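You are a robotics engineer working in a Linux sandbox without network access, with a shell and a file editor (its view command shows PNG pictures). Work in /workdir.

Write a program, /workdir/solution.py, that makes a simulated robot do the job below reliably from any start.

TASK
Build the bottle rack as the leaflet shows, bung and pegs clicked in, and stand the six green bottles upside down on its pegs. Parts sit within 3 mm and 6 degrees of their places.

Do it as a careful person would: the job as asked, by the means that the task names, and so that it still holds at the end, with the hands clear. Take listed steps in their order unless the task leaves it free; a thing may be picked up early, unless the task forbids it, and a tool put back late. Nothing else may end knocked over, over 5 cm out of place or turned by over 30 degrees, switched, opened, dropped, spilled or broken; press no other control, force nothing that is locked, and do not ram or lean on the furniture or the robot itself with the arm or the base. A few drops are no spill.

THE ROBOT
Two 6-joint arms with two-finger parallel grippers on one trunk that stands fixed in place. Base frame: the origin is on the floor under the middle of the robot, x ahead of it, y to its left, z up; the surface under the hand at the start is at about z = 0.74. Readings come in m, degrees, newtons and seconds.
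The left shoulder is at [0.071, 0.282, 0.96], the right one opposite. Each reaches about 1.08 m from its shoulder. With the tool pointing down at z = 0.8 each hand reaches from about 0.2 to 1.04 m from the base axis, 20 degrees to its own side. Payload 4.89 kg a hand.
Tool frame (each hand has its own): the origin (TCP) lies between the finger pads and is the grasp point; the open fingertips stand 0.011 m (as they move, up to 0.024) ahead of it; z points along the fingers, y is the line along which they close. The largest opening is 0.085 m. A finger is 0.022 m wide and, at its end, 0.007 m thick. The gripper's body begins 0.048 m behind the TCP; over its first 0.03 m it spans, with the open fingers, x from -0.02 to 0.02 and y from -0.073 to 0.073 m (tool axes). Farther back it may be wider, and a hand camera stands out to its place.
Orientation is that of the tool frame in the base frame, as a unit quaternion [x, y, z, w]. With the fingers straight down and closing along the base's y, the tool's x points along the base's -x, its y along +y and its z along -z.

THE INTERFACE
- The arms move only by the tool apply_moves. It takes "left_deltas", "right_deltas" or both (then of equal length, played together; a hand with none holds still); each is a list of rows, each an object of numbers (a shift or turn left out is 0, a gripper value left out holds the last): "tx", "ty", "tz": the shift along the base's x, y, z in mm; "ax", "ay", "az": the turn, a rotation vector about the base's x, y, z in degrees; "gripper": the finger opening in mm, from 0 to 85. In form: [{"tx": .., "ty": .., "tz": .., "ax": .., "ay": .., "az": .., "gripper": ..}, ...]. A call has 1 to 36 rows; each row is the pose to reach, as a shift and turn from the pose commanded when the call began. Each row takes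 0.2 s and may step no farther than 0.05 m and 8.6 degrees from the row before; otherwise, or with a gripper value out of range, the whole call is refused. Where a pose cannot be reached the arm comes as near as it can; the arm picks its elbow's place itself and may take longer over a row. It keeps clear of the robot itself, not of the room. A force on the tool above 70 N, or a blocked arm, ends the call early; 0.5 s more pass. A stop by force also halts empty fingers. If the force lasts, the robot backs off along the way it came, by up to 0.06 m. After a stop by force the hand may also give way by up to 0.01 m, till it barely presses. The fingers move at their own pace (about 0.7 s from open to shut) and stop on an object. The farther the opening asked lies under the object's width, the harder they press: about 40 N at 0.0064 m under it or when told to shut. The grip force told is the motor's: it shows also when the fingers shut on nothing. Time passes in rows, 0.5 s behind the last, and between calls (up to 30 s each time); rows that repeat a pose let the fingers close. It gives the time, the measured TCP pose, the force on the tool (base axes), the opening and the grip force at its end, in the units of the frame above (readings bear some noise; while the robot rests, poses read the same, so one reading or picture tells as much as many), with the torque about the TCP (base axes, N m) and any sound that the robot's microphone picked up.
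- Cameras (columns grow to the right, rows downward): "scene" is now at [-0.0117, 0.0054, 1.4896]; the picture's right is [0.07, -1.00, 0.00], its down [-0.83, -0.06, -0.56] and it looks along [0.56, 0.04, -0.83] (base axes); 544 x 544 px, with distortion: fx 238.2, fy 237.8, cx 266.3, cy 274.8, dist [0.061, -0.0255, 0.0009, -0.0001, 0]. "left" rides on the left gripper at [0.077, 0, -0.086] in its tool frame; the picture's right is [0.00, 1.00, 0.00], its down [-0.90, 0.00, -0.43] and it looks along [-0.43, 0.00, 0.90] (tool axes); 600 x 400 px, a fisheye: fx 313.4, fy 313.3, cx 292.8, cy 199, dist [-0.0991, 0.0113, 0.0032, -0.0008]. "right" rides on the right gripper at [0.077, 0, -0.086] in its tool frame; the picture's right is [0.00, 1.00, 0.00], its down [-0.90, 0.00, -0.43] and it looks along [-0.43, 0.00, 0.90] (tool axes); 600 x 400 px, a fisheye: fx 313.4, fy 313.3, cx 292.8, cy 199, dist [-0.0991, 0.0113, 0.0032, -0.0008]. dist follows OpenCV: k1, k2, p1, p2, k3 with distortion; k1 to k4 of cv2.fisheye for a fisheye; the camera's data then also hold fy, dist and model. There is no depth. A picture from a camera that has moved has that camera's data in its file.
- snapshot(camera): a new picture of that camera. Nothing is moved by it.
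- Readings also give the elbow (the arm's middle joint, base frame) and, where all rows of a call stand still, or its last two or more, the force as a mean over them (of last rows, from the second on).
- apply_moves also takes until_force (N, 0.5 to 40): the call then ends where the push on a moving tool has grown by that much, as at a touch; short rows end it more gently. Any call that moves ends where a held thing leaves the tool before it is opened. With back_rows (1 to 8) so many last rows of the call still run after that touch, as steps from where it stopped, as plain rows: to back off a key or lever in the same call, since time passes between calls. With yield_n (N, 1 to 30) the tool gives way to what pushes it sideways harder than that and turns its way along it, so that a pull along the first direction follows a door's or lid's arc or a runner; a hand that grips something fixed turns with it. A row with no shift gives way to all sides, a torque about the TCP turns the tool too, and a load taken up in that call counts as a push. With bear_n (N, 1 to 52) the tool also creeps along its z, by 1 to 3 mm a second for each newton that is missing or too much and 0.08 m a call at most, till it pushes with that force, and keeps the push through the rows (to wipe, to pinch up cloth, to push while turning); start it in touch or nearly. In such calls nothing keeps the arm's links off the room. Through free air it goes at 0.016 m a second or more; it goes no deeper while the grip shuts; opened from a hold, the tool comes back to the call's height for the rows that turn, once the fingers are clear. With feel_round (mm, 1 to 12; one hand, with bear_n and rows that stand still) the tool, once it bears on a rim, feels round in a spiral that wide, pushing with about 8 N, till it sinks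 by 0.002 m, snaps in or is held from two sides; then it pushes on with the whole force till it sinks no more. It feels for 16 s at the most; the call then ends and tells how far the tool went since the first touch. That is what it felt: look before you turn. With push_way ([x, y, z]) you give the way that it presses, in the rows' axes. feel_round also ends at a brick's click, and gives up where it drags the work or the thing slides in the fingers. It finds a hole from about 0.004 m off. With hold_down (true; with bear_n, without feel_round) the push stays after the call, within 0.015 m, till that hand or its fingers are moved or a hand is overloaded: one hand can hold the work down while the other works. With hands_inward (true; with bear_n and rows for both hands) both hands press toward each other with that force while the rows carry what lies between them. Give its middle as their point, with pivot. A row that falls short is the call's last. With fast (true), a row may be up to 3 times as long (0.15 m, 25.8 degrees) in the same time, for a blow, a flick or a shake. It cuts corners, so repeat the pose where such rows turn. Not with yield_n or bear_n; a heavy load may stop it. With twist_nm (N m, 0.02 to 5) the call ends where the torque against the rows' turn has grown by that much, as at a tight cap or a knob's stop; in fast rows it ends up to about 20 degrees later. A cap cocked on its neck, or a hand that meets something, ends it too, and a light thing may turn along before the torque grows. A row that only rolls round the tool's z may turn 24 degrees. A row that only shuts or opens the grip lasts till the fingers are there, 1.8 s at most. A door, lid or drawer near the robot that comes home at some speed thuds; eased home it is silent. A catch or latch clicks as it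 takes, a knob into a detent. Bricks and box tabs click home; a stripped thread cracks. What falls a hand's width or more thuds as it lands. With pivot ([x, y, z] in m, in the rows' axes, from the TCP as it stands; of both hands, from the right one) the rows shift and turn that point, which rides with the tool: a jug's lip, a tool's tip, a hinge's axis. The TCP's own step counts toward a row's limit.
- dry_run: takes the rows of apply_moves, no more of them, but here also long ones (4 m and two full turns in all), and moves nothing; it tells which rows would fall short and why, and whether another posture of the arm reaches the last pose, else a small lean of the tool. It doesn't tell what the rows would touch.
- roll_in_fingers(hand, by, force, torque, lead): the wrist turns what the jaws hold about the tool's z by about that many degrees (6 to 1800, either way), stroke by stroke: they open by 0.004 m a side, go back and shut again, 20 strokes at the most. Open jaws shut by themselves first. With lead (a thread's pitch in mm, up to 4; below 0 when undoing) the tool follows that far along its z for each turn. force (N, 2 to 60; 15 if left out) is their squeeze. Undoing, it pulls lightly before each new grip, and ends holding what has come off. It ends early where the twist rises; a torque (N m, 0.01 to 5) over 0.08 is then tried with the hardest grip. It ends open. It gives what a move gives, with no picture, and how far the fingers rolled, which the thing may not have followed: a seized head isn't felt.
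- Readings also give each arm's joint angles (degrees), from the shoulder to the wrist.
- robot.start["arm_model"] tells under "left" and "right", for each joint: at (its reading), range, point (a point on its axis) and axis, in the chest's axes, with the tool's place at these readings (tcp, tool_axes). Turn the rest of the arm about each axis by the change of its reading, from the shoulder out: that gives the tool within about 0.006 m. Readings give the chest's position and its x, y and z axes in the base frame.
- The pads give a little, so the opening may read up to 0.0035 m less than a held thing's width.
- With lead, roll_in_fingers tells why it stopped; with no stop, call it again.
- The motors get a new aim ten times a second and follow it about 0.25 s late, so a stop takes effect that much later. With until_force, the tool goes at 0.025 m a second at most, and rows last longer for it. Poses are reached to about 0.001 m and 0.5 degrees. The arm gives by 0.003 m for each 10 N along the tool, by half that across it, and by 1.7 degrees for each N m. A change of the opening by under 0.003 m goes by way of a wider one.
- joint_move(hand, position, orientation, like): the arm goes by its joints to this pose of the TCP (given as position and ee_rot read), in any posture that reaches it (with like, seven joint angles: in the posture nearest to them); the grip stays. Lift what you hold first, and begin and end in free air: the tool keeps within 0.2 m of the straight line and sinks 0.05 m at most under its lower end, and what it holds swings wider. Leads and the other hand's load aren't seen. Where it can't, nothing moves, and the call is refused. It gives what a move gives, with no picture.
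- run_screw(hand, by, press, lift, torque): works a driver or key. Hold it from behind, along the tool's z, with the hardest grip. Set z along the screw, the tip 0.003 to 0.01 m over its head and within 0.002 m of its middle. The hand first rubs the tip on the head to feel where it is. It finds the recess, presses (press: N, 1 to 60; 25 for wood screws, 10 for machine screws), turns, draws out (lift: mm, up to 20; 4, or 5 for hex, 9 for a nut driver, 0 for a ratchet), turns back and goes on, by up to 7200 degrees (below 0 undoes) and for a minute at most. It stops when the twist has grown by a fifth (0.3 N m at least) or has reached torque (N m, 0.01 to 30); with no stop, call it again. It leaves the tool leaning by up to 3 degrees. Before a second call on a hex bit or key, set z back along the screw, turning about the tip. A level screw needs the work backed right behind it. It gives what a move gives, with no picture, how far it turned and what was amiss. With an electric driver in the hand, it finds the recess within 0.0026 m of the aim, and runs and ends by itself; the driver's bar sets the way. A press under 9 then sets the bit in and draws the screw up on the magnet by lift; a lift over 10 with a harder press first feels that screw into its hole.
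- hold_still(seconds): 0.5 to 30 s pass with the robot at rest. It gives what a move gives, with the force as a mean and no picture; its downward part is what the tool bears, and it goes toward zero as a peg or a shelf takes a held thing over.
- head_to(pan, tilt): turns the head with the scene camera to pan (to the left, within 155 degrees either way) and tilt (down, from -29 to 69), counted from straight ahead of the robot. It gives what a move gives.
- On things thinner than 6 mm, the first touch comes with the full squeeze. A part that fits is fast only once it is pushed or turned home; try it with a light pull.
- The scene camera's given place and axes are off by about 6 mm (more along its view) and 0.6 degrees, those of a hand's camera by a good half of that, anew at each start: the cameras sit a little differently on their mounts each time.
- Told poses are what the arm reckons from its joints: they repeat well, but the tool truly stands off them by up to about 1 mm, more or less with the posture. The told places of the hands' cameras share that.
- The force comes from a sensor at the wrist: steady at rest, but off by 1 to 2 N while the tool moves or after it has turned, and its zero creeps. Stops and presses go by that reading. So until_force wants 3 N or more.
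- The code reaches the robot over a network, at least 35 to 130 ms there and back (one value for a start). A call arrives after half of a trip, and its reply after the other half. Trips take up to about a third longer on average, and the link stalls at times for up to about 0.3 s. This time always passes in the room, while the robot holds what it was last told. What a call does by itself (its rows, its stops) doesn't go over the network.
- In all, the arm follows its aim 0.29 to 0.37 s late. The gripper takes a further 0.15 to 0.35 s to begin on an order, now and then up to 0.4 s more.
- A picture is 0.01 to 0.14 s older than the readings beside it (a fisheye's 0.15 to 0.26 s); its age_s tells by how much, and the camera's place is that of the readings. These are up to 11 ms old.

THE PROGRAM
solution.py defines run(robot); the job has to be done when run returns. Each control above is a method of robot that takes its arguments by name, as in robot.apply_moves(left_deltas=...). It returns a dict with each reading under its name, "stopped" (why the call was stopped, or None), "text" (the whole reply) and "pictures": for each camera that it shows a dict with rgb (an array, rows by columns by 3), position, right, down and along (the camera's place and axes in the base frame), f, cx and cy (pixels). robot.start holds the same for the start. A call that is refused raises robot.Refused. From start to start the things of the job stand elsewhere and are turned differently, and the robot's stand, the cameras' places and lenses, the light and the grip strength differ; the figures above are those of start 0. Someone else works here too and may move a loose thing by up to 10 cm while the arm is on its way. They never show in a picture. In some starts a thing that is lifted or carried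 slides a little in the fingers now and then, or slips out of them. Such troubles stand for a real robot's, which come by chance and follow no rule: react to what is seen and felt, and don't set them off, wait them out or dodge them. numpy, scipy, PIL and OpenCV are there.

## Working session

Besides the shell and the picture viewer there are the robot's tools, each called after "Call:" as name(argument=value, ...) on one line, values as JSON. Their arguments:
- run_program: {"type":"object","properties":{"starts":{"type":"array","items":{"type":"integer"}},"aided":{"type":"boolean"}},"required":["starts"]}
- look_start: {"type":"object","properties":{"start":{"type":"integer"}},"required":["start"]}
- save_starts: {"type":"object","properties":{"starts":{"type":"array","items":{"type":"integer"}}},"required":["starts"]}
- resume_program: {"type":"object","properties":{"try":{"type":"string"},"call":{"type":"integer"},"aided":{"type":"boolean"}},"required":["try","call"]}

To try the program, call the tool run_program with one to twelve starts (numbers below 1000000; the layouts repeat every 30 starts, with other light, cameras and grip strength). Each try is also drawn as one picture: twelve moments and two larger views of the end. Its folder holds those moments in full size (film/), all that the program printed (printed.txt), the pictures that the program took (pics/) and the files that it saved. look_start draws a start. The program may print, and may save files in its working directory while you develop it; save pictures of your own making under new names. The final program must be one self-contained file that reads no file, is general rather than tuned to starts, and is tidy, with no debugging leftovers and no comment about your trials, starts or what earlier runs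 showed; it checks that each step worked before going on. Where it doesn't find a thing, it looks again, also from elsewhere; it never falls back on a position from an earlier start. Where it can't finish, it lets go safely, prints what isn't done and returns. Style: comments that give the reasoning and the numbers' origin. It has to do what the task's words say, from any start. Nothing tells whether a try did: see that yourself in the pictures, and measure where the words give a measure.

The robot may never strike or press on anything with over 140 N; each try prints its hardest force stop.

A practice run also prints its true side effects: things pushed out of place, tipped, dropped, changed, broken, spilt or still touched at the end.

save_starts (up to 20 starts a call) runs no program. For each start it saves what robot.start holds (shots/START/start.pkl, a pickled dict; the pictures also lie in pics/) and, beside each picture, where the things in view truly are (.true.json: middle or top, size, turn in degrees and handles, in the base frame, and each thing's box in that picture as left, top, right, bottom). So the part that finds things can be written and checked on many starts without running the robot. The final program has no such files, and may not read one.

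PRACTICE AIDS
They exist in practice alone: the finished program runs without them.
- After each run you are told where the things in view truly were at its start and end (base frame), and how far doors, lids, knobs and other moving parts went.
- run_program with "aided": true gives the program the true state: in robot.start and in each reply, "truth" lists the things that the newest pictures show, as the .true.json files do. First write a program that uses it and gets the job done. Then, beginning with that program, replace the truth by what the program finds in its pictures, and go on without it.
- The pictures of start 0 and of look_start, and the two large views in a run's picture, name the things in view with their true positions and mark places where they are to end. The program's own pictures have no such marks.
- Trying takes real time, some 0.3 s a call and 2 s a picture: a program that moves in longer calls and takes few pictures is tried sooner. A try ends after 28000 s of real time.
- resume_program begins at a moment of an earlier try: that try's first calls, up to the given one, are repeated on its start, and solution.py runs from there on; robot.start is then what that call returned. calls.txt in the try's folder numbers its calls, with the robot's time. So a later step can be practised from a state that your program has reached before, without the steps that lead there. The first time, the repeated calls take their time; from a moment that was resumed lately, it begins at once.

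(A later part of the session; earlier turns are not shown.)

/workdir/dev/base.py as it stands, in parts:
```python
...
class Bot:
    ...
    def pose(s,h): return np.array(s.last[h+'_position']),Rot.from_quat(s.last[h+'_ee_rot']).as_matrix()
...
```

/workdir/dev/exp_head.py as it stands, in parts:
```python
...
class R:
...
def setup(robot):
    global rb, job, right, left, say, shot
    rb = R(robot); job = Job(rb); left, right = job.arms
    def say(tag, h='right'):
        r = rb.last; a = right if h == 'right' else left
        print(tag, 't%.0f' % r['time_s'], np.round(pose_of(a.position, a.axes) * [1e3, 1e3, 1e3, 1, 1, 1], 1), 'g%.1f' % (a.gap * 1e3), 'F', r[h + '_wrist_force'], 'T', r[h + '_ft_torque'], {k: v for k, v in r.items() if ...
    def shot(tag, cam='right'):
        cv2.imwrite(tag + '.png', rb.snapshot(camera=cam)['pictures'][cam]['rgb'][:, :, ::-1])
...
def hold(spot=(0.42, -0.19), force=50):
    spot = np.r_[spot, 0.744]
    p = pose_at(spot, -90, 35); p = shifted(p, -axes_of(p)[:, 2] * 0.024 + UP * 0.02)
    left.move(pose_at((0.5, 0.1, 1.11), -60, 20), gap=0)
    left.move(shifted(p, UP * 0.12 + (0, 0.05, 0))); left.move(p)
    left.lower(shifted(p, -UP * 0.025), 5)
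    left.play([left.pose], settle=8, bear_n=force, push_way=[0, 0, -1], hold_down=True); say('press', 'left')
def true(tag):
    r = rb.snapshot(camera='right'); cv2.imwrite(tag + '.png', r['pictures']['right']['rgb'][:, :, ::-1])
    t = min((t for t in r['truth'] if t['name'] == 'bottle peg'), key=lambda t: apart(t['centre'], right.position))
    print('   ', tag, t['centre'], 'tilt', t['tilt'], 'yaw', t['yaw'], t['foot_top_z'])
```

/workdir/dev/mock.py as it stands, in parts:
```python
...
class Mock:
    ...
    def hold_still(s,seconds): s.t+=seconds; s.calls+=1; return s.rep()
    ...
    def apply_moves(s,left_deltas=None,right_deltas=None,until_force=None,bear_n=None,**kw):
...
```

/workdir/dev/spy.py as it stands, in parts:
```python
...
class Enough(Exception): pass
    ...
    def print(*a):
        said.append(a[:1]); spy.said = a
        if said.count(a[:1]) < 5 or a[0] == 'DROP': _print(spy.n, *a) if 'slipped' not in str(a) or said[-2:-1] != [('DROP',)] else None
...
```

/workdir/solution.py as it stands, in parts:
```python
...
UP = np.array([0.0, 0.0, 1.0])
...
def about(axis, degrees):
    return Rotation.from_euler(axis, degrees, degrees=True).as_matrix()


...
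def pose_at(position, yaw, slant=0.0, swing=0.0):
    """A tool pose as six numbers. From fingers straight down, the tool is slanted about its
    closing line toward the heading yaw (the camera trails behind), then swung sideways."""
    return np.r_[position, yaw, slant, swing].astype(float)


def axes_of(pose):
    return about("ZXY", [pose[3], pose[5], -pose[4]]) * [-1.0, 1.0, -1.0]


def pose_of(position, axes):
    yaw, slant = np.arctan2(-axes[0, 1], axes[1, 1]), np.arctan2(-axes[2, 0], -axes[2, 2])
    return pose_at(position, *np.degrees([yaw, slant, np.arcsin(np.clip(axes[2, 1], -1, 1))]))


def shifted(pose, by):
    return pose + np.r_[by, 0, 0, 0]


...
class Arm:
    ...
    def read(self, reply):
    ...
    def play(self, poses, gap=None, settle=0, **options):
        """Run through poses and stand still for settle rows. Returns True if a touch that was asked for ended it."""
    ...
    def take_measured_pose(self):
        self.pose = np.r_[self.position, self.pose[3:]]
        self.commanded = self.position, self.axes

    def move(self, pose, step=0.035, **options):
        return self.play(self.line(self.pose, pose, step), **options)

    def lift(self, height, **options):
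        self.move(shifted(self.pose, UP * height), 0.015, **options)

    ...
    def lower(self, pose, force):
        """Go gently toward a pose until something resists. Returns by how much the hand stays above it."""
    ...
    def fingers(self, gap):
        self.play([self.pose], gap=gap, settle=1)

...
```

```bash
cd /workdir && cat > dev/exp.py <<'E'
def run(robot):
    setup(robot)
    right.lift(0.06); right.move(pose_at((0.3686, -0.2545, 0.87), -90, 0)); right.move(pose_at((0.3686, -0.2545, 0.812), -90, 0), 0.01, settle=2)
    right.fingers(0); say('grip')
    p = pose_at((0.40, -0.085, 0.79), -90, 8)
    left.move(pose_at((0.5, 0.1, 1.11), -60, 10), gap=0)
    left.move(shifted(p, UP * 0.12 + (0, 0.05, 0))); left.move(p)
    left.lower(shifted(p, -UP * 0.03), 5)
    left.take_measured_pose(); left.lift(0.002, settle=2)
    left.move(shifted(left.pose, (0, 0.09, 0)), 0.005, until_force=6)
    left.play([left.pose], settle=8, bear_n=40, push_way=[0, 0, -1], hold_down=True); say('press', 'left')
    pivot = np.array([0.372, -0.266, 0.745])
    for k in range(12):
        r = rb.apply_moves(right_deltas=[{'ax': a, 'ty': -0.4 * a * (k < 4)} for a in (1, 2, 3, 4, 4, 4)], pivot=(pivot - right.position).tolist()); right.read(r)
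        say('lever'); print('     L', r['left_wrist_force'], r['left_position'], [l for l in r['text'].split('\n') if 'reach' in l or 'short' in l]); true('b%d' % k)
        if r['stopped'] or abs(r['right_wrist_force'][1]) > 45: break
    for k in range(6):
        r = rb.apply_moves(right_deltas=[{'tz': a} for a in (2, 4, 4, 4)]); right.read(r); say('up'); true('u%d' % k)
E
cat /tmp/solution_v10.py dev/exp_head.py dev/exp.py > solution.py; python -c "import solution"
```

```text
(no output)
```

Call:
resume_program(try="026_start124", call=121, aided=true)

```text
start 124: the program ran to its end; ended at 300 s after 46 calls; force stops 0; side effects: drier tray right is still touched; picture: runs/049_start124/film.png
truly, at the start (base frame, m): drip pan middle [0.57, 0.158, 0.749], turned -86.0 degrees; peg rail middle [0.535, -0.098, 0.755], turned 0.0 degrees; peg rail middle [0.681, -0.363, 0.751], turned 0.0 degrees; stubby beer bottle middle [0.426, 0.52, 0.819], turned -92.0 degrees; stubby beer bottle middle [0.413, 0.431, 0.819], turned -102.0 degrees; stubby beer bottle middle [0.524, 0.438, 0.819], turned -151.0 degrees; stubby beer bottle middle [0.401, 0.236, 0.815], turned 142.0 degrees; stubby beer bottle middle [0.671, 0.566, 0.819], turned 104.0 degrees; stubby beer bottle middle [0.634, 0.416, 0.819], turned -65.0 degrees; drain bung middle [0.396, -0.202, 0.756], turned -176.0 degrees; bottle peg middle [0.37, -0.254, 0.785], turned -135.0 degrees; bottle peg middle [0.377, -0.388, 0.78], turned 2.0 degrees; bottle peg middle [0.369, 0.093, 0.78], turned 51.0 degrees; bottle peg middle [0.451, -0.175, 0.784], turned 87.0 degrees; bottle peg middle [0.751, -0.163, 0.78], turned -162.0 degrees; bottle peg middle [0.881, -0.205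, 0.78], turned 14.0 degrees
truly, at the end (base frame, m): drip pan middle [0.571, 0.158, 0.749], turned -86.0 degrees; peg rail middle [0.623, 0.162, 0.755], turned 95.0 degrees; peg rail middle [0.519, 0.154, 0.755], turned 94.0 degrees; stubby beer bottle middle [0.426, 0.52, 0.819], turned -92.0 degrees; stubby beer bottle middle [0.413, 0.431, 0.819], turned -102.0 degrees; stubby beer bottle middle [0.524, 0.438, 0.819], turned -151.0 degrees; stubby beer bottle middle [0.401, 0.236, 0.815], turned 142.0 degrees; stubby beer bottle middle [0.671, 0.566, 0.819], turned 104.0 degrees; stubby beer bottle middle [0.634, 0.416, 0.819], turned -65.0 degrees; drain bung middle [0.574, 0.112, 0.757], turned 169.0 degrees; bottle peg middle [0.369, -0.27, 0.786], turned -138.0 degrees; bottle peg middle [0.377, -0.388, 0.78], turned 2.0 degrees; bottle peg middle [0.615, 0.253, 0.798], turned 47.0 degrees; bottle peg middle [0.631, 0.069, 0.799], turned 82.0 degrees; bottle peg middle [0.623, 0.162, 0.798], turned -147.0 degrees; bottle peg middle [0.881, -0.205, 0.78], turned 14.0 degrees
 
     L [-3.5, -18.3, 38.3] [0.4013, -0.079, 0.7692] []
    b6 [0.368, -0.269, 0.786] tilt 11 yaw -137.0 [0.743, 0.829]
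lever t286 [ 367.1 -288.4  808.9  -90.7  -33.1    0.7] g15.3 F [2.6, 28.9, 6.2] T [-0.01, 0.39, 0.41] {'right_mean force': [3.15, 30.14, 5.91]}  
     L [-3.2, -20.6, 37.9] [0.4015, -0.0796, 0.7692] []
    b7 [0.368, -0.271, 0.786] tilt 13 yaw -137.0 [0.742, 0.83]
lever t288 [ 367.  -292.1  807.6  -90.9  -36.9    0.8] g15.3 F [4.6, 30.7, 8.8] T [-0.1, 0.37, 0.44] {'right_mean force': [4.34, 31.91, 9.26]}  
     L [-3.9, -20.8, 38.2] [0.4015, -0.0797, 0.7692] []
    b8 [0.368, -0.273, 0.786] tilt 15 yaw -137.0 [0.742, 0.83]
lever t290 [ 367.  -296.6  805.9  -90.7  -41.2    0.9] g15.3 F [2.8, 28.4, 9.2] T [-0.05, 0.26, 0.43] {'right_mean force': [3.17, 29.24, 9.79]}  
     L [-5.5, -20.0, 40.4] [0.4015, -0.0797, 0.7692] []
    b9 [0.368, -0.274, 0.786] tilt 17 yaw -137.0 [0.742, 0.831]
lever t291 [ 367.  -309.9  803.3  -91.3  -44.     1.3] g0.0 F [1.5, 0.4, 2.5] T [-0.49, 0.08, 0.32] {'right_mean force': [1.93, -1.15, 2.0]}  stopped in row 6 (right hand): the held thing left the tool; the commanded pose is now the measured one
     L [-1.7, -7.6, 39.4] [0.4025, -0.0753, 0.769] []
    b10 [0.369, -0.27, 0.786] tilt 17 yaw -138.0 [0.742, 0.831]
up t293 [ 367.3 -309.7  807.   -91.3  -44.     1.3] g0.0 F [1.9, -0.7, 2.5] T [-0.37, 0.13, 0.36] {'right_mean force': [2.0, -0.48, 2.36]}  
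    u0 [0.369, -0.27, 0.786] tilt 17 yaw -138.0 [0.742, 0.831]
up t294 [ 367.4 -310.   810.5  -91.3  -44.     1.3] g0.0 F [1.6, -0.3, 3.0] T [-0.46, 0.1, 0.35] {'right_mean force': [1.63, -0.52, 2.96]}  
    u1 [0.369, -0.27, 0.786] tilt 17 yaw -138.0 [0.742, 0.831]
up t296 [ 367.9 -310.   815.3  -91.3  -44.     1.3] g0.0 F [0.9, -0.1, 2.6] T [-0.44, 0.01, 0.26] {'right_mean force': [1.21, 0.01, 2.71]}  
    u2 [0.369, -0.27, 0.786] tilt 17 yaw -138.0 [0.742, 0.831]
up t297 [ 367.9 -309.8  819.   -91.3  -44.     1.3] g0.0 F [2.1, -0.3, 2.0] T [-0.36, 0.13, 0.37] {'right_mean force': [1.96, -0.18, 2.14]}  
    u3 [0.369, -0.27, 0.786] tilt 17 yaw -138.0 [0.742, 0.831]
up t299 [ 367.5 -310.   823.   -91.1  -44.     1.3] g0.0 F [2.3, 0.0, 2.1] T [-0.4, 0.15, 0.39] {'right_mean force': [2.2, -0.03, 2.46]}  
    u4 [0.369, -0.27, 0.786] tilt 17 yaw -138.0 [0.742, 0.831]
up t300 [ 367.5 -309.9  826.5  -91.3  -44.     1.3] g0.0 F [1.8, 0.3, 2.4] T [-0.47, 0.11, 0.35] {'right_mean force': [1.8, 0.2, 2.24]}  
    u5 [0.369, -0.27, 0.786] tilt 17 yaw -138.0 [0.742, 0.831]
```

```bash
cd /workdir && cp /tmp/solution_v10.py solution.py; sed "s/{'right_mean force'//" runs/049_start124/printed.txt | cut -c1-200 | head -32
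```

```text
grip t256 [ 369.2 -253.8  812.   -90.     0.2    0.5] g15.6 F [0.4, 1.0, 0.3] T [-0.25, -0.43, 0.15] : [0.03, 0.79, 0.35]}  
press t271 [400.7 -71.7 769.1 -89.9   7.9   0.2] g0.0 F [-6.8, 3.6, 39.2] T [0.4, 0.25, 0.03] {'left_mean force': [-6.38, 3.67, 35.66]}  
lever t272 [ 368.6 -257.5  811.8  -90.    -4.7    1.6] g15.3 F [2.1, 9.3, 0.2] T [0.01, -0.31, 0.15] : [1.84, 9.67, 0.32]}  
     L [-6.7, -0.6, 38.1] [0.4011, -0.0729, 0.769] []
    b0 [0.37, -0.256, 0.785] tilt 3 yaw -135.0 [0.744, 0.826]
lever t274 [ 368.8 -262.2  812.1  -90.1   -8.6    1.6] g15.3 F [2.0, 13.1, -0.1] T [0.05, -0.37, 0.16] : [2.63, 13.98, -0.61]}  
     L [-5.0, -4.7, 39.3] [0.4014, -0.0746, 0.7692] []
    b1 [0.37, -0.259, 0.785] tilt 4 yaw -135.0 [0.745, 0.826]
lever t276 [ 368.6 -267.4  811.7  -90.3  -12.9    1.8] g15.3 F [4.9, 16.5, -0.2] T [0.16, -0.2, 0.17] : [4.27, 18.31, -0.99]}  
     L [-4.0, -10.7, 36.8] [0.4016, -0.0765, 0.7692] []
    b2 [0.37, -0.262, 0.785] tilt 5 yaw -135.0 [0.744, 0.827]
lever t278 [ 368.1 -273.   811.   -90.1  -16.9    0.3] g15.6 F [3.1, 21.7, 1.0] T [0.06, 0.41, 0.15] : [4.02, 23.05, 1.16]}  
     L [-2.9, -16.5, 38.6] [0.4012, -0.0786, 0.7693] []
    b3 [0.368, -0.265, 0.785] tilt 6 yaw -137.0 [0.743, 0.827]
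lever t280 [ 367.9 -276.5  811.2  -90.2  -21.     0.4] g15.6 F [3.9, 22.5, 2.1] T [0.04, 0.41, 0.21] : [4.21, 24.95, 1.73]}  
     L [-3.6, -16.2, 39.4] [0.4012, -0.0786, 0.7692] []
    b4 [0.368, -0.266, 0.785] tilt 8 yaw -137.0 [0.743, 0.828]
lever t282 [ 366.9 -280.4  810.6  -90.1  -25.2    0.6] g15.3 F [1.8, 26.2, 1.1] T [0.15, 0.31, 0.26] : [1.77, 27.63, 1.54]}  
     L [-3.3, -17.2, 38.8] [0.4012, -0.0787, 0.7692] []
    b5 [0.368, -0.267, 0.786] tilt 9 yaw -137.0 [0.743, 0.829]
lever t284 [ 367.  -284.2  809.7  -90.6  -29.3    0.5] g15.3 F [1.0, 27.7, 5.4] T [0.04, 0.33, 0.33] : [0.99, 29.11, 5.24]}  
     L [-3.5, -18.3, 38.3] [0.4013, -0.079, 0.7692] []
    b6 [0.368, -0.269, 0.786] tilt 11 yaw -137.0 [0.743, 0.829]
lever t286 [ 367.1 -288.4  808.9  -90.7  -33.1    0.7] g15.3 F [2.6, 28.9, 6.2] T [-0.01, 0.39, 0.41] : [3.15, 30.14, 5.91]}  
     L [-3.2, -20.6, 37.9] [0.4015, -0.0796, 0.7692] []
    b7 [0.368, -0.271, 0.786] tilt 13 yaw -137.0 [0.742, 0.83]
lever t288 [ 367.  -292.1  807.6  -90.9  -36.9    0.8] g15.3 F [4.6, 30.7, 8.8] T [-0.1, 0.37, 0.44] : [4.34, 31.91, 9.26]}  
     L [-3.9, -20.8, 38.2] [0.4015, -0.0797, 0.7692] []
    b8 [0.368, -0.273, 0.786] tilt 15 yaw -137.0 [0.742, 0.83]
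lever t290 [ 367.  -296.6  805.9  -90.7  -41.2    0.9] g15.3 F [2.8, 28.4, 9.2] T [-0.05, 0.26, 0.43] : [3.17, 29.24, 9.79]}  
     L [-5.5, -20.0, 40.4] [0.4015, -0.0797, 0.7692] []
    b9 [0.368, -0.274, 0.786] tilt 17 yaw -137.0 [0.742, 0.831]
```

```bash
cd /workdir; cat > dev/exp.py <<'E'
def run(robot):
    setup(robot)
    def at(a):
        s, c = np.sin(np.radians(a)), np.cos(np.radians(a))
        return pose_at(np.array([0.369, -0.254, 0.748]) + 0.058 * np.array([0, -s, c]) + 0.0075 * np.array([0, c, s]) + (0, 0.011, 0.024), -90, 0)
    right.lift(0.07); right.move(shifted(at(-5), UP * 0.04), gap=0.006); right.move(at(-5), 0.01, settle=2)
    p = pose_at((0.395, -0.10, 0.79), -90, 15)
    left.move(pose_at((0.5, 0.1, 1.11), -60, 10), gap=0)
    left.move(shifted(p, UP * 0.12 + (0, 0.05, 0))); left.move(p)
    left.lower(shifted(p, -UP * 0.03), 5)
    left.play([left.pose], settle=8, bear_n=50, push_way=[0, 0, -1], hold_down=True); say('press', 'left')
    for k, a in enumerate(range(-5, 75, 8)):
        try: right.play([at(a + b) for b in (2, 4, 6, 8)], settle=2)
        except Setback as e:
            print(e); say('stop'); true('s%d' % k); break
        say('lever %d' % (a + 8)); r = rb.last; print('     L', r['left_wrist_force'], r['left_position'], [l for l in r['text'].split('\n') if 'reach' in l or 'short' in l]); true('b%d' % k)
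        if np.linalg.norm(r['right_wrist_force']) > 50: break
    right.lift(0.05, settle=5); true('end')
E
cat /tmp/solution_v10.py dev/exp_head.py dev/exp.py > solution.py; python -c "import solution"
```

```text
(no output)
```

Call:
resume_program(try="026_start124", call=121, aided=true)

```text
start 124: the program crashed; ended at 279 s after 22 calls; force stops 0; side effects: drier tray right is still touched; picture: runs/050_start124/film.png
truly, at the start (base frame, m): drip pan middle [0.57, 0.158, 0.749], turned -86.0 degrees; peg rail middle [0.535, -0.098, 0.755], turned 0.0 degrees; peg rail middle [0.681, -0.363, 0.751], turned 0.0 degrees; stubby beer bottle middle [0.426, 0.52, 0.819], turned -92.0 degrees; stubby beer bottle middle [0.413, 0.431, 0.819], turned -102.0 degrees; stubby beer bottle middle [0.524, 0.438, 0.819], turned -151.0 degrees; stubby beer bottle middle [0.401, 0.236, 0.815], turned 142.0 degrees; stubby beer bottle middle [0.671, 0.566, 0.819], turned 104.0 degrees; stubby beer bottle middle [0.634, 0.416, 0.819], turned -65.0 degrees; drain bung middle [0.396, -0.202, 0.756], turned -176.0 degrees; bottle peg middle [0.37, -0.254, 0.785], turned -135.0 degrees; bottle peg middle [0.377, -0.388, 0.78], turned 2.0 degrees; bottle peg middle [0.369, 0.093, 0.78], turned 51.0 degrees; bottle peg middle [0.451, -0.175, 0.784], turned 87.0 degrees; bottle peg middle [0.751, -0.163, 0.78], turned -162.0 degrees; bottle peg middle [0.881, -0.205, 0.78], turned 14.0 degrees
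truly, at the end (base frame, m): drip pan middle [0.571, 0.158, 0.749], turned -86.0 degrees; peg rail middle [0.623, 0.162, 0.755], turned 95.0 degrees; peg rail middle [0.519, 0.154, 0.755], turned 94.0 degrees; stubby beer bottle middle [0.426, 0.52, 0.819], turned -92.0 degrees; stubby beer bottle middle [0.413, 0.431, 0.819], turned -102.0 degrees; stubby beer bottle middle [0.524, 0.438, 0.819], turned -151.0 degrees; stubby beer bottle middle [0.401, 0.236, 0.815], turned 142.0 degrees; stubby beer bottle middle [0.671, 0.566, 0.819], turned 104.0 degrees; stubby beer bottle middle [0.634, 0.416, 0.819], turned -65.0 degrees; drain bung middle [0.574, 0.112, 0.757], turned 169.0 degrees; bottle peg middle [0.373, -0.272, 0.786], turned -137.0 degrees; bottle peg middle [0.377, -0.388, 0.78], turned 2.0 degrees; bottle peg middle [0.615, 0.253, 0.798], turned 47.0 degrees; bottle peg middle [0.631, 0.069, 0.799], turned 82.0 degrees; bottle peg middle [0.623, 0.162, 0.798], turned -147.0 degrees; bottle peg middle [0.881, -0.205, 0.78], turned 14.0 degrees
-89.8   -0.5   -0.2] g5.1 F [1.0, 6.3, -1.2] T [-0.18, -0.16, 0.15] {'right_mean force': [0.84, 6.94, -1.03]}  
     L [-9.5, 6.7, 49.6] [0.3951, -0.1003, 0.7696] []
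    b0 [0.37, -0.255, 0.785] tilt 3 yaw -135.0 [0.744, 0.826]
lever 11 t270 [ 369.7 -243.1  830.7  -89.8   -1.     0. ] g5.1 F [3.0, 14.6, -1.8] T [0.14, -0.21, 0.15] {'right_mean force': [3.38, 16.6, -2.33]}  
     L [-6.9, -2.8, 47.8] [0.3966, -0.1033, 0.7696] []
    b1 [0.371, -0.26, 0.785] tilt 4 yaw -135.0 [0.744, 0.826]
lever 19 t272 [ 370.3 -248.6  831.1  -89.8   -1.5    0.1] g4.8 F [3.5, 23.3, 3.1] T [0.21, -0.21, 0.15] {'right_mean force': [3.99, 24.71, 1.86]}  
     L [-5.0, -11.7, 47.7] [0.3969, -0.1056, 0.7696] []
    b2 [0.372, -0.264, 0.785] tilt 6 yaw -135.0 [0.743, 0.827]
lever 27 t274 [ 371.  -253.4  831.5  -89.8   -1.9    0.3] g6.0 F [5.8, 32.5, 7.7] T [0.45, -0.25, 0.19] {'right_mean force': [5.53, 34.39, 7.46]}  
     L [-6.9, -16.6, 49.8] [0.3965, -0.1079, 0.77] []
    b3 [0.371, -0.267, 0.785] tilt 8 yaw -136.0 [0.743, 0.828]
lever 35 t276 [ 370.7 -259.5  832.1  -89.8   -2.3    0.3] g6.3 F [1.5, 41.2, 19.2] T [0.42, -0.18, 0.1] {'right_mean force': [1.9, 43.15, 19.38]}  
     L [-6.3, -23.0, 49.1] [0.3967, -0.11, 0.7699] []
    b4 [0.371, -0.272, 0.786] tilt 10 yaw -137.0 [0.743, 0.829]
lever 43 t278 [ 371.3 -263.9  832.6  -89.8   -2.4    0.2] g7.5 F [-0.6, 45.7, 34.5] T [0.47, 0.03, 0.1] {'right_mean force': [-0.73, 48.04, 34.37]}  
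     L [-4.8, -26.1, 48.5] [0.3966, -0.1107, 0.7698] []
    b5 [0.371, -0.275, 0.786] tilt 14 yaw -137.0 [0.742, 0.83]
Traceback (most recent call last):
  File "solution.py", line 1692, in run
    right.lift(0.05, settle=5); true('end')
    ~~~~~~~~~~^^^^^^^^^^^^^^^^
  File "solution.py", line 904, in lift
    self.move(shifted(self.pose, UP * height), 0.015, **options)
    ~~~~~~~~~^^^^^^^^^^^^^^^^^^^^^^^^^^^^^^^^^^^^^^^^^^^^^^^^^^^
  File "solution.py", line 901, in move
    return self.play(self.line(self.pose, pose, step), **options)
           ~~~~~~~~~^^^^^^^^^^^^^^^^^^^^^^^^^^^^^^^^^^^^^^^^^^^^^
  File "solution.py", line 888, in play
    raise Setback(stopped or "the %s arm fell short" % self.name)
<run_path>.Setback: stopped in row 5 (right hand): the held thing left the tool; the commanded pose is now the measured one
```

```bash
cd /workdir && cp /tmp/solution_v10.py solution.py; sed "s/{'right_mean force'//" runs/050_start124/printed.txt | cut -c1-200 | head -14
```

```text
press t266 [ 395.1 -100.2  769.6  -90.3   15.4    0.7] g0.0 F [-9.7, 7.1, 50.0] T [0.41, 0.18, 0.08] {'left_mean force': [-8.63, 6.76, 44.52]}  
lever 3 t268 [ 369.  -236.9  830.5  -89.8   -0.5   -0.2] g5.1 F [1.0, 6.3, -1.2] T [-0.18, -0.16, 0.15] : [0.84, 6.94, -1.03]}  
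     L [-9.5, 6.7, 49.6] [0.3951, -0.1003, 0.7696] []
    b0 [0.37, -0.255, 0.785] tilt 3 yaw -135.0 [0.744, 0.826]
lever 11 t270 [ 369.7 -243.1  830.7  -89.8   -1.     0. ] g5.1 F [3.0, 14.6, -1.8] T [0.14, -0.21, 0.15] : [3.38, 16.6, -2.33]}  
     L [-6.9, -2.8, 47.8] [0.3966, -0.1033, 0.7696] []
    b1 [0.371, -0.26, 0.785] tilt 4 yaw -135.0 [0.744, 0.826]
lever 19 t272 [ 370.3 -248.6  831.1  -89.8   -1.5    0.1] g4.8 F [3.5, 23.3, 3.1] T [0.21, -0.21, 0.15] : [3.99, 24.71, 1.86]}  
     L [-5.0, -11.7, 47.7] [0.3969, -0.1056, 0.7696] []
    b2 [0.372, -0.264, 0.785] tilt 6 yaw -135.0 [0.743, 0.827]
lever 27 t274 [ 371.  -253.4  831.5  -89.8   -1.9    0.3] g6.0 F [5.8, 32.5, 7.7] T [0.45, -0.25, 0.19] : [5.53, 34.39, 7.46]}  
     L [-6.9, -16.6, 49.8] [0.3965, -0.1079, 0.77] []
    b3 [0.371, -0.267, 0.785] tilt 8 yaw -136.0 [0.743, 0.828]
lever 35 t276 [ 370.7 -259.5  832.1  -89.8   -2.3    0.3] g6.3 F [1.5, 41.2, 19.2] T [0.42, -0.18, 0.1] : [1.9, 43.15, 19.38]}  
```

```bash
cd /workdir; cat > dev/exp.py <<'E'
def run(robot):
    setup(robot)
    right.lift(0.06); right.move(pose_at((0.369, -0.2545, 0.86), 0, 0)); right.move(pose_at((0.369, -0.2545, 0.803), 0, 0), 0.01, settle=2)
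    right.fingers(0); say('grip')
    hold((0.395, -0.165))
    foot = np.array([0.372, -0.254, 0.748])
    home = right.pose.copy(); last = 0
    for k, a in enumerate((10, -10, 15, -15, 20, -20, 25, -25, 0)):
        P = []
        for b in np.linspace(last, a, int(abs(a - last) / 3) + 2)[1:]:
            T = about('x', b); P.append(pose_of(foot + T @ (home[:3] - foot), T @ axes_of(home)))
        P0 = pose_of(foot + about('x', last) @ (home[:3] - foot), about('x', last) @ axes_of(home))
        rows = [dict(zip(('tx', 'ty', 'tz', 'ax'), np.r_[(p[:3] - P0[:3]) * 1000, p[5] - P0[5]].tolist())) for p in P]
        r = rb.apply_moves(right_deltas=rows + rows[-1:] * 2, bear_n=12, push_way=[0, 0, 1]); right.read(r); last = a
        say('rock %d' % a); print('     L', r['left_wrist_force'], r['left_position'], [l for l in r['text'].split('\n') if 'reach' in l or 'short' in l or 'bear' in l or 'commanded' in l]); true('b%d' % k)
        if r['stopped'] or right.position[2] > 0.84: break
E
cat /tmp/solution_v10.py dev/exp_head.py dev/exp.py > solution.py; python -c "import solution"
```

```text
(no output)
```

Call:
resume_program(try="026_start124", call=121, aided=true)

```text
start 124: the program ran to its end; ended at 297 s after 28 calls; force stops 0; side effects: drier tray right is still touched; picture: runs/051_start124/film.png
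truly, at the start (base frame, m): drip pan middle [0.57, 0.158, 0.749], turned -86.0 degrees; peg rail middle [0.535, -0.098, 0.755], turned 0.0 degrees; peg rail middle [0.681, -0.363, 0.751], turned 0.0 degrees; stubby beer bottle middle [0.426, 0.52, 0.819], turned -92.0 degrees; stubby beer bottle middle [0.413, 0.431, 0.819], turned -102.0 degrees; stubby beer bottle middle [0.524, 0.438, 0.819], turned -151.0 degrees; stubby beer bottle middle [0.401, 0.236, 0.815], turned 142.0 degrees; stubby beer bottle middle [0.671, 0.566, 0.819], turned 104.0 degrees; stubby beer bottle middle [0.634, 0.416, 0.819], turned -65.0 degrees; drain bung middle [0.396, -0.202, 0.756], turned -176.0 degrees; bottle peg middle [0.37, -0.254, 0.785], turned -135.0 degrees; bottle peg middle [0.377, -0.388, 0.78], turned 2.0 degrees; bottle peg middle [0.369, 0.093, 0.78], turned 51.0 degrees; bottle peg middle [0.451, -0.175, 0.784], turned 87.0 degrees; bottle peg middle [0.751, -0.163, 0.78], turned -162.0 degrees; bottle peg middle [0.881, -0.205, 0.78], turned 14.0 degrees
truly, at the end (base frame, m): drip pan middle [0.571, 0.158, 0.749], turned -86.0 degrees; peg rail middle [0.623, 0.162, 0.755], turned 95.0 degrees; peg rail middle [0.519, 0.154, 0.755], turned 94.0 degrees; stubby beer bottle middle [0.426, 0.52, 0.819], turned -92.0 degrees; stubby beer bottle middle [0.413, 0.431, 0.819], turned -102.0 degrees; stubby beer bottle middle [0.524, 0.438, 0.819], turned -151.0 degrees; stubby beer bottle middle [0.401, 0.236, 0.815], turned 142.0 degrees; stubby beer bottle middle [0.671, 0.566, 0.819], turned 104.0 degrees; stubby beer bottle middle [0.634, 0.416, 0.819], turned -65.0 degrees; drain bung middle [0.574, 0.112, 0.757], turned 169.0 degrees; bottle peg middle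 [0.369, -0.249, 0.786], turned -137.0 degrees; bottle peg middle [0.377, -0.388, 0.78], turned 2.0 degrees; bottle peg middle [0.615, 0.253, 0.798], turned 47.0 degrees; bottle peg middle [0.631, 0.069, 0.799], turned 82.0 degrees; bottle peg middle [0.623, 0.162, 0.798], turned -147.0 degrees; bottle peg middle [0.881, -0.205, 0.78], turned 14.0 degrees
.18, -0.08] {'right_mean force': [8.54, 10.35, -11.17]}  
     L [-7.7, -3.3, 49.3] [0.3964, -0.1532, 0.7695] []
    b0 [0.37, -0.26, 0.785] tilt 4 yaw -135.0 [0.744, 0.826]
rock -10 t272 [ 367.8 -249.1  805.8   -0.5    0.2   -8.9] g18.9 F [1.0, -17.8, -12.9] T [1.05, -0.09, 0.0] {'right_mean force': [1.77, -21.73, -11.23]}  
     L [-8.3, 11.4, 50.8] [0.3971, -0.1486, 0.7696] []
    b1 [0.369, -0.251, 0.785] tilt 3 yaw -136.0 [0.744, 0.826]
rock 15 t275 [ 368.6 -264.5  808.8   -0.2   -0.    13.8] g19.2 F [6.8, 12.3, -10.6] T [-0.62, 0.25, -0.07] {'right_mean force': [6.3, 17.34, -10.24]}  
     L [-4.3, -9.6, 48.8] [0.3976, -0.1553, 0.7694] []
    b2 [0.37, -0.261, 0.785] tilt 5 yaw -136.0 [0.744, 0.826]
rock -15 t278 [ 367.4 -245.5  812.7   -0.2   -0.1  -14.6] g19.2 F [2.0, -20.7, -10.8] T [0.8, 0.0, 0.01] {'right_mean force': [1.81, -23.9, -11.03]}  
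     L [-4.9, 14.8, 50.6] [0.3981, -0.1482, 0.7695] []
    b3 [0.368, -0.25, 0.785] tilt 4 yaw -137.0 [0.744, 0.827]
rock 20 t282 [ 368.6 -268.3  817.4   -0.4   -0.2   19.1] g19.2 F [6.0, 15.6, -11.2] T [-0.44, 0.32, -0.02] {'right_mean force': [5.64, 19.43, -10.51]}  
     L [-1.6, -14.1, 47.4] [0.3984, -0.1567, 0.7694] []
    b4 [0.37, -0.262, 0.785] tilt 4 yaw -136.0 [0.744, 0.827]
rock -20 t286 [ 367.2 -240.7  822.9   -0.2   -0.1  -20.2] g18.0 F [-0.1, -19.5, -13.7] T [0.55, -0.03, 0.04] {'right_mean force': [-0.17, -23.77, -11.84]}  
     L [-3.0, 15.1, 50.6] [0.399, -0.1477, 0.7695] []
    b5 [0.368, -0.248, 0.786] tilt 4 yaw -137.0 [0.744, 0.827]
rock 25 t290 [ 368.4 -272.4  828.4   -0.1    0.1   24.2] g16.8 F [5.6, 18.0, -10.9] T [-0.49, 0.34, -0.02] {'right_mean force': [5.56, 21.88, -9.39]}  
     L [-1.0, -14.4, 49.4] [0.399, -0.1562, 0.7694] []
    b6 [0.37, -0.263, 0.786] tilt 5 yaw -136.0 [0.745, 0.827]
rock -25 t295 [ 367.8 -236.5  838.6   -0.4    0.2  -25.5] g12.0 F [-1.9, -20.9, -5.2] T [0.18, 0.07, -0.01] {'right_mean force': [-2.42, -25.24, -4.65]}  
     L [-1.8, 13.5, 51.5] [0.3993, -0.1481, 0.7695] []
    b7 [0.368, -0.248, 0.786] tilt 5 yaw -138.0 [0.745, 0.827]
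rock 0 t297 [ 368.6 -246.1  850.2   -0.4    0.1   -8.9] g0.0 F [0.5, -2.2, 0.5] T [0.3, 0.15, -0.05] {}  stopped in row 8 (right hand): the held thing left the tool; the commanded pose is now the measured one
     L [0.6, 9.6, 51.3] [0.3997, -0.1497, 0.7695] ['stopped in row 8 (right hand): the held thing left the tool; the commanded pose is now the measured one']
    b8 [0.369, -0.249, 0.786] tilt 6 yaw -137.0 [0.745, 0.827]
```

```bash
cd /workdir && cp /tmp/solution_v10.py solution.py; sed "s/{'right_mean force'//" runs/051_start124/printed.txt | cut -c1-300 | head -18
```

```text
grip t255 [ 369.5 -254.2  802.8   -0.2    0.    -0.3] g15.3 F [0.7, -1.0, 1.4] T [0.18, 0.11, -0.05] : [0.71, -1.14, 1.56]}  
press t268 [ 395.9 -150.9  769.5  -90.2   36.3    0.1] g0.0 F [-9.8, 4.7, 49.9] T [-0.17, 0.28, 0.05] {'left_mean force': [-8.69, 4.63, 43.72]}  
rock 10 t270 [ 368.9 -261.4  803.4   -0.4   -0.1    8. ] g17.1 F [8.3, 7.2, -11.6] T [-0.86, 0.18, -0.08] : [8.54, 10.35, -11.17]}  
     L [-7.7, -3.3, 49.3] [0.3964, -0.1532, 0.7695] []
    b0 [0.37, -0.26, 0.785] tilt 4 yaw -135.0 [0.744, 0.826]
rock -10 t272 [ 367.8 -249.1  805.8   -0.5    0.2   -8.9] g18.9 F [1.0, -17.8, -12.9] T [1.05, -0.09, 0.0] : [1.77, -21.73, -11.23]}  
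     L [-8.3, 11.4, 50.8] [0.3971, -0.1486, 0.7696] []
    b1 [0.369, -0.251, 0.785] tilt 3 yaw -136.0 [0.744, 0.826]
rock 15 t275 [ 368.6 -264.5  808.8   -0.2   -0.    13.8] g19.2 F [6.8, 12.3, -10.6] T [-0.62, 0.25, -0.07] : [6.3, 17.34, -10.24]}  
     L [-4.3, -9.6, 48.8] [0.3976, -0.1553, 0.7694] []
    b2 [0.37, -0.261, 0.785] tilt 5 yaw -136.0 [0.744, 0.826]
rock -15 t278 [ 367.4 -245.5  812.7   -0.2   -0.1  -14.6] g19.2 F [2.0, -20.7, -10.8] T [0.8, 0.0, 0.01] : [1.81, -23.9, -11.03]}  
     L [-4.9, 14.8, 50.6] [0.3981, -0.1482, 0.7695] []
    b3 [0.368, -0.25, 0.785] tilt 4 yaw -137.0 [0.744, 0.827]
rock 20 t282 [ 368.6 -268.3  817.4   -0.4   -0.2   19.1] g19.2 F [6.0, 15.6, -11.2] T [-0.44, 0.32, -0.02] : [5.64, 19.43, -10.51]}  
     L [-1.6, -14.1, 47.4] [0.3984, -0.1567, 0.7694] []
    b4 [0.37, -0.262, 0.785] tilt 4 yaw -136.0 [0.744, 0.827]
rock -20 t286 [ 367.2 -240.7  822.9   -0.2   -0.1  -20.2] g18.0 F [-0.1, -19.5, -13.7] T [0.55, -0.03, 0.04] : [-0.17, -23.77, -11.84]}  
```

```bash
cd /workdir; cat > dev/exp.py <<'E'
def run(robot):
    setup(robot)
    right.lift(0.06); right.move(pose_at((0.369, -0.2545, 0.86), 0, 0)); right.move(pose_at((0.369, -0.2545, 0.808), 0, 0), 0.01, settle=2)
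    right.fingers(0); say('grip')
    hold((0.395, -0.165))
    last = np.zeros(2)
    for k, (y, a) in enumerate([(-18, 8), (18, -8), (-24, 12), (24, -12), (-28, 15), (28, -15), (-28, 15), (28, -15), (-28, 15), (28, -15)]):
        now = np.array([y, a], float)
        rows = [dict(zip(('ty', 'ax'), p.tolist())) for p in np.linspace((0, 0), now - last, int(abs(y - last[0]) / 5) + 2)[1:]]
        r = rb.apply_moves(right_deltas=rows + rows[-1:] * 2, bear_n=10, push_way=[0, 0, 1]); right.read(r); last = now
        say('rock %d' % a); print('     L', r['left_wrist_force'], r['left_position'], [l for l in r['text'].split('\n') if 'reach' in l or 'short' in l or 'bear' in l or 'commanded' in l]); true('b%d' % k)
        if r['stopped'] or right.position[2] > 0.84: break
E
cat /tmp/solution_v10.py dev/exp_head.py dev/exp.py > solution.py; python -c "import solution"
```

```text
(no output)
```

Call:
resume_program(try="026_start124", call=121, aided=true)

```text
start 124: the program ran to its end; ended at 299 s after 30 calls; force stops 0; side effects: drier tray right is still touched; picture: runs/052_start124/film.png
truly, at the start (base frame, m): drip pan middle [0.57, 0.158, 0.749], turned -86.0 degrees; peg rail middle [0.535, -0.098, 0.755], turned 0.0 degrees; peg rail middle [0.681, -0.363, 0.751], turned 0.0 degrees; stubby beer bottle middle [0.426, 0.52, 0.819], turned -92.0 degrees; stubby beer bottle middle [0.413, 0.431, 0.819], turned -102.0 degrees; stubby beer bottle middle [0.524, 0.438, 0.819], turned -151.0 degrees; stubby beer bottle middle [0.401, 0.236, 0.815], turned 142.0 degrees; stubby beer bottle middle [0.671, 0.566, 0.819], turned 104.0 degrees; stubby beer bottle middle [0.634, 0.416, 0.819], turned -65.0 degrees; drain bung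 middle [0.396, -0.202, 0.756], turned -176.0 degrees; bottle peg middle [0.37, -0.254, 0.785], turned -135.0 degrees; bottle peg middle [0.377, -0.388, 0.78], turned 2.0 degrees; bottle peg middle [0.369, 0.093, 0.78], turned 51.0 degrees; bottle peg middle [0.451, -0.175, 0.784], turned 87.0 degrees; bottle peg middle [0.751, -0.163, 0.78], turned -162.0 degrees; bottle peg middle [0.881, -0.205, 0.78], turned 14.0 degrees
truly, at the end (base frame, m): drip pan middle [0.571, 0.158, 0.749], turned -86.0 degrees; peg rail middle [0.623, 0.162, 0.755], turned 95.0 degrees; peg rail middle [0.519, 0.154, 0.755], turned 94.0 degrees; stubby beer bottle middle [0.426, 0.52, 0.819], turned -92.0 degrees; stubby beer bottle middle [0.413, 0.431, 0.819], turned -102.0 degrees; stubby beer bottle middle [0.524, 0.438, 0.819], turned -151.0 degrees; stubby beer bottle middle [0.401, 0.236, 0.815], turned 142.0 degrees; stubby beer bottle middle [0.671, 0.566, 0.819], turned 104.0 degrees; stubby beer bottle middle [0.634, 0.416, 0.819], turned -65.0 degrees; drain bung middle [0.574, 0.112, 0.757], turned 169.0 degrees; bottle peg middle [0.371, -0.255, 0.786], turned -135.0 degrees; bottle peg middle [0.377, -0.388, 0.78], turned 2.0 degrees; bottle peg middle [0.615, 0.253, 0.798], turned 47.0 degrees; bottle peg middle [0.631, 0.069, 0.799], turned 82.0 degrees; bottle peg middle [0.623, 0.162, 0.798], turned -147.0 degrees; bottle peg middle [0.881, -0.205, 0.78], turned 14.0 degrees
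97, -8.88]}  
     L [-2.6, 24.5, 51.8] [0.3985, -0.1451, 0.7693] []
    b1 [0.367, -0.246, 0.785] tilt 3 yaw -138.0 [0.744, 0.826]
rock 12 t275 [ 369.1 -271.1  812.6   -0.3   -0.    11.6] g17.7 F [3.6, 27.5, -7.6] T [-0.32, 0.25, -0.08] {'right_mean force': [4.35, 30.63, -8.05]}  
     L [-3.6, -27.3, 47.8] [0.3967, -0.1608, 0.7694] []
    b2 [0.369, -0.268, 0.785] tilt 4 yaw -135.0 [0.744, 0.826]
rock -12 t278 [ 366.6 -239.1  815.4   -0.3   -0.2  -12.5] g17.7 F [-4.2, -33.9, -9.6] T [0.57, 0.08, -0.01] {'right_mean force': [-3.85, -38.44, -8.25]}  
     L [0.7, 29.6, 52.0] [0.3998, -0.1437, 0.7697] []
    b3 [0.367, -0.243, 0.785] tilt 4 yaw -139.0 [0.744, 0.826]
rock 15 t281 [ 368.9 -275.3  819.6   -0.4   -0.2   15.1] g18.0 F [5.9, 24.2, -7.4] T [-0.05, 0.23, -0.09] {'right_mean force': [6.19, 28.11, -8.69]}  
     L [-4.9, -26.3, 49.0] [0.3959, -0.1605, 0.7693] []
    b4 [0.37, -0.271, 0.785] tilt 4 yaw -134.0 [0.744, 0.827]
rock -15 t285 [ 366.  -235.1  822.9   -0.3   -0.4  -16.2] g16.8 F [-6.9, -33.1, -9.5] T [0.25, 0.17, -0.02] {'right_mean force': [-6.78, -36.68, -8.38]}  
     L [2.2, 28.3, 49.0] [0.4007, -0.1436, 0.7695] []
    b5 [0.366, -0.242, 0.785] tilt 5 yaw -140.0 [0.744, 0.827]
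rock 15 t288 [ 369.  -275.1  827.    -0.5    0.1   15.5] g16.5 F [6.7, 25.6, -11.4] T [0.26, 0.14, -0.1] {'right_mean force': [7.08, 29.22, -10.49]}  
     L [-3.8, -26.3, 48.1] [0.396, -0.1607, 0.7693] []
    b6 [0.37, -0.269, 0.786] tilt 4 yaw -134.0 [0.744, 0.827]
rock -15 t292 [ 366.8 -235.8  830.2   -0.    -0.5  -16.7] g15.6 F [-4.5, -34.6, -10.1] T [-0.2, 0.12, -0.03] {'right_mean force': [-4.35, -38.81, -9.79]}  
     L [0.5, 28.2, 51.5] [0.3999, -0.1439, 0.7696] []
    b7 [0.367, -0.244, 0.786] tilt 6 yaw -139.0 [0.744, 0.827]
rock 15 t295 [ 369.6 -276.   836.8   -0.3    0.2   15.5] g13.5 F [4.9, 20.7, -2.8] T [0.33, 0.09, -0.1] {'right_mean force': [5.7, 26.59, -7.28]}  
     L [-3.3, -28.0, 49.6] [0.3964, -0.1608, 0.7692] []
    b8 [0.371, -0.27, 0.786] tilt 5 yaw -134.0 [0.744, 0.827]
rock -15 t299 [ 368.9 -226.4  850.    -0.1    0.1  -15.6] g0.0 F [-0.3, -2.1, 0.1] T [0.26, 0.03, -0.05] {'right_mean force': [-0.26, -1.12, 0.53]}  stopped in row 14 (right hand): the held thing left the tool; the commanded pose is now the measured one
     L [-0.7, 10.3, 50.2] [0.3985, -0.1494, 0.7694] ['stopped in row 14 (right hand): the held thing left the tool; the commanded pose is now the measured one']
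    b9 [0.371, -0.255, 0.786] tilt 5 yaw -135.0 [0.745, 0.827]
```

```bash
cd /workdir && cp /tmp/solution_v10.py solution.py; sed "s/{'right_mean force'//" runs/052_start124/printed.txt | cut -c1-300 | head -14
```

```text
grip t255 [ 369.6 -254.1  808.    -0.2    0.    -0.3] g15.3 F [0.3, -0.9, 1.2] T [0.16, 0.11, -0.05] : [0.43, -0.98, 1.56]}  
press t267 [ 395.5 -150.7  769.3  -90.4   36.5    0. ] g0.0 F [-9.7, 4.6, 50.3] T [-0.17, 0.25, 0.07] {'left_mean force': [-8.7, 4.65, 44.01]}  
rock 8 t269 [ 368.9 -266.7  808.4   -0.3    0.1    7.1] g16.5 F [7.4, 19.1, -9.2] T [-0.4, 0.17, -0.12] : [8.55, 22.91, -8.81]}  
     L [-6.3, -14.9, 48.6] [0.396, -0.1571, 0.7692] []
    b0 [0.37, -0.264, 0.785] tilt 5 yaw -135.0 [0.744, 0.826]
rock -8 t272 [ 366.9 -243.4  810.2   -0.2   -0.2   -8.1] g17.1 F [-1.9, -28.1, -7.6] T [0.77, 0.04, 0.0] : [-1.68, -31.97, -8.88]}  
     L [-2.6, 24.5, 51.8] [0.3985, -0.1451, 0.7693] []
    b1 [0.367, -0.246, 0.785] tilt 3 yaw -138.0 [0.744, 0.826]
rock 12 t275 [ 369.1 -271.1  812.6   -0.3   -0.    11.6] g17.7 F [3.6, 27.5, -7.6] T [-0.32, 0.25, -0.08] : [4.35, 30.63, -8.05]}  
     L [-3.6, -27.3, 47.8] [0.3967, -0.1608, 0.7694] []
    b2 [0.369, -0.268, 0.785] tilt 4 yaw -135.0 [0.744, 0.826]
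rock -12 t278 [ 366.6 -239.1  815.4   -0.3   -0.2  -12.5] g17.7 F [-4.2, -33.9, -9.6] T [0.57, 0.08, -0.01] : [-3.85, -38.44, -8.25]}  
     L [0.7, 29.6, 52.0] [0.3998, -0.1437, 0.7697] []
    b3 [0.367, -0.243, 0.785] tilt 4 yaw -139.0 [0.744, 0.826]
```

```bash
cd /workdir; cat > dev/exp.py <<'E'
def run(robot):
    setup(robot)
    right.lift(-0.008)
    right.fingers(0); say('grip')
    hold((0.42, -0.19))
    r = rb.apply_moves(right_deltas=[{'tz': z} for z in (2, 4, 6, 6, 6)]); right.read(r); say('up')
    for k in range(7):
        r = rb.hold_still(seconds=25); right.read(r)
        say('wait'); true('b%d' % k)
        dz = float(np.clip((18 - right.pull) / 3, 0, 4))
        r = rb.apply_moves(right_deltas=[{'tz': dz}] * 3); right.read(r); say('up')
        if r['stopped'] or right.position[2] > 0.84: break
E
cat /tmp/solution_v10.py dev/exp_head.py dev/exp.py > solution.py; python -c "import solution"
```

```text
(no output)
```

Call:
resume_program(try="026_start124", call=121, aided=true)

```text
start 124: the program ran to its end; ended at 446 s after 30 calls; force stops 1, the hardest at 70 N; side effects: drier tray right is still touched; drier peg1 is still touched; picture: runs/053_start124/film.png
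truly, at the start (base frame, m): drip pan middle [0.57, 0.158, 0.749], turned -86.0 degrees; peg rail middle [0.535, -0.098, 0.755], turned 0.0 degrees; peg rail middle [0.681, -0.363, 0.751], turned 0.0 degrees; stubby beer bottle middle [0.426, 0.52, 0.819], turned -92.0 degrees; stubby beer bottle middle [0.413, 0.431, 0.819], turned -102.0 degrees; stubby beer bottle middle [0.524, 0.438, 0.819], turned -151.0 degrees; stubby beer bottle middle [0.401, 0.236, 0.815], turned 142.0 degrees; stubby beer bottle middle [0.671, 0.566, 0.819], turned 104.0 degrees; stubby beer bottle middle [0.634, 0.416, 0.819], turned -65.0 degrees; drain bung middle [0.396, -0.202, 0.756], turned -176.0 degrees; bottle peg middle [0.37, -0.254, 0.785], turned -135.0 degrees; bottle peg middle [0.377, -0.388, 0.78], turned 2.0 degrees; bottle peg middle [0.369, 0.093, 0.78], turned 51.0 degrees; bottle peg middle [0.451, -0.175, 0.784], turned 87.0 degrees; bottle peg middle [0.751, -0.163, 0.78], turned -162.0 degrees; bottle peg middle [0.881, -0.205, 0.78], turned 14.0 degrees
truly, at the end (base frame, m): drip pan middle [0.571, 0.158, 0.749], turned -86.0 degrees; peg rail middle [0.623, 0.162, 0.755], turned 95.0 degrees; peg rail middle [0.519, 0.154, 0.755], turned 94.0 degrees; stubby beer bottle middle [0.426, 0.52, 0.819], turned -92.0 degrees; stubby beer bottle middle [0.413, 0.431, 0.819], turned -102.0 degrees; stubby beer bottle middle [0.524, 0.438, 0.819], turned -151.0 degrees; stubby beer bottle middle [0.401, 0.236, 0.815], turned 142.0 degrees; stubby beer bottle middle [0.671, 0.566, 0.819], turned 104.0 degrees; stubby beer bottle middle [0.634, 0.416, 0.819], turned -65.0 degrees; drain bung middle [0.574, 0.112, 0.757], turned 169.0 degrees; bottle peg middle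 [0.371, -0.255, 0.801], turned -126.0 degrees; bottle peg middle [0.377, -0.388, 0.78], turned 2.0 degrees; bottle peg middle [0.615, 0.253, 0.798], turned 47.0 degrees; bottle peg middle [0.631, 0.069, 0.799], turned 82.0 degrees; bottle peg middle [0.623, 0.162, 0.798], turned -147.0 degrees; bottle peg middle [0.881, -0.205, 0.78], turned 14.0 degrees
 b0 [0.37, -0.255, 0.787] tilt 4 yaw -135.0 [0.746, 0.828]
up t291 [ 372.4 -256.2  794.5  -30.    25.8    0.6] g14.7 F [2.3, -1.4, -18.2] T [0.01, -0.42, -0.03] {'right_mean force': [0.56, -0.99, -17.57]}  
wait t317 [ 371.7 -256.1  796.1  -29.9   25.8    0.7] g14.7 F [-1.0, -0.9, -12.2] T [-0.11, -0.39, -0.09] {'right_mean force': [-0.32, -0.95, -14.39]}  
    b1 [0.369, -0.254, 0.788] tilt 5 yaw -135.0 [0.747, 0.83]
up t318 [ 371.7 -256.2  796.1  -29.9   25.7    0.8] g14.7 F [2.8, -0.4, -18.1] T [0.08, -0.52, 0.0] {'right_mean force': [-0.91, 0.39, -14.47]}  
wait t337 [ 372.6 -255.8  800.9  -30.1   26.1    0.9] g14.7 F [0.3, -2.6, -3.4] T [0.13, -0.56, -0.02] {'right_mean force': [-1.61, -1.96, -8.05]}  stopped (left hand): the force on the tool passed its limit at 70 N (the readings are from after the stop); the commanded pose is now the measured one
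    b2 [0.368, -0.253, 0.789] tilt 5 yaw -136.0 [0.748, 0.831]
up t338 [ 372.4 -256.1  803.   -30.    26.     0.9] g14.7 F [-0.5, -1.4, -4.0] T [0.09, -0.57, -0.14] {'right_mean force': [-0.42, -1.19, -4.63]}  
wait t364 [ 372.9 -255.8  804.2  -30.1   26.     1. ] g14.4 F [1.8, -1.6, 3.8] T [0.26, -0.48, -0.09] {'right_mean force': [-0.84, -0.44, 1.21]}  
    b3 [0.366, -0.252, 0.79] tilt 5 yaw -130.0 [0.748, 0.831]
up t365 [ 372.4 -256.   806.8  -30.1   25.9    0.9] g14.4 F [-1.0, -0.9, -4.6] T [0.12, -0.58, -0.12] {'right_mean force': [0.39, -0.32, -5.1]}  
wait t391 [ 372.4 -255.6  808.6  -30.1   25.9    1. ] g14.7 F [1.3, -1.9, -4.2] T [0.15, -0.67, -0.1] {'right_mean force': [-0.56, -0.59, 1.25]}  
    b4 [0.368, -0.253, 0.79] tilt 5 yaw -131.0 [0.748, 0.832]
up t392 [ 372.1 -255.6  810.8  -30.    25.8    1. ] g14.7 F [-3.9, -0.7, 0.0] T [-0.02, -0.29, -0.28] {'right_mean force': [-0.21, -0.68, -4.91]}  
wait t418 [ 371.7 -255.4  813.   -29.9   25.4    0.6] g14.7 F [-0.7, 0.0, 4.9] T [0.03, 0.02, -0.01] {'right_mean force': [-0.29, -0.62, 0.54]}  
    b5 [0.371, -0.255, 0.793] tilt 5 yaw -126.0 [0.752, 0.835]
up t419 [ 371.8 -255.3  816.2  -29.9   25.4    0.4] g14.7 F [-0.5, 0.0, -0.2] T [-0.01, -0.06, 0.0] {'right_mean force': [-0.35, -0.08, -0.49]}  
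wait t444 [ 371.8 -255.3  816.3  -29.9   25.4    0.4] g14.7 F [-0.1, 0.3, 0.1] T [-0.02, 0.01, -0.02] {'right_mean force': [-0.23, 0.15, -0.05]}  
    b6 [0.371, -0.255, 0.796] tilt 5 yaw -126.0 [0.755, 0.838]
up t446 [ 371.9 -255.5  820.3  -29.9   25.4    0.4] g14.7 F [0.1, -0.2, 0.2] T [0.05, 0.04, -0.01] {'right_mean force': [-0.07, -0.21, -0.08]}
```

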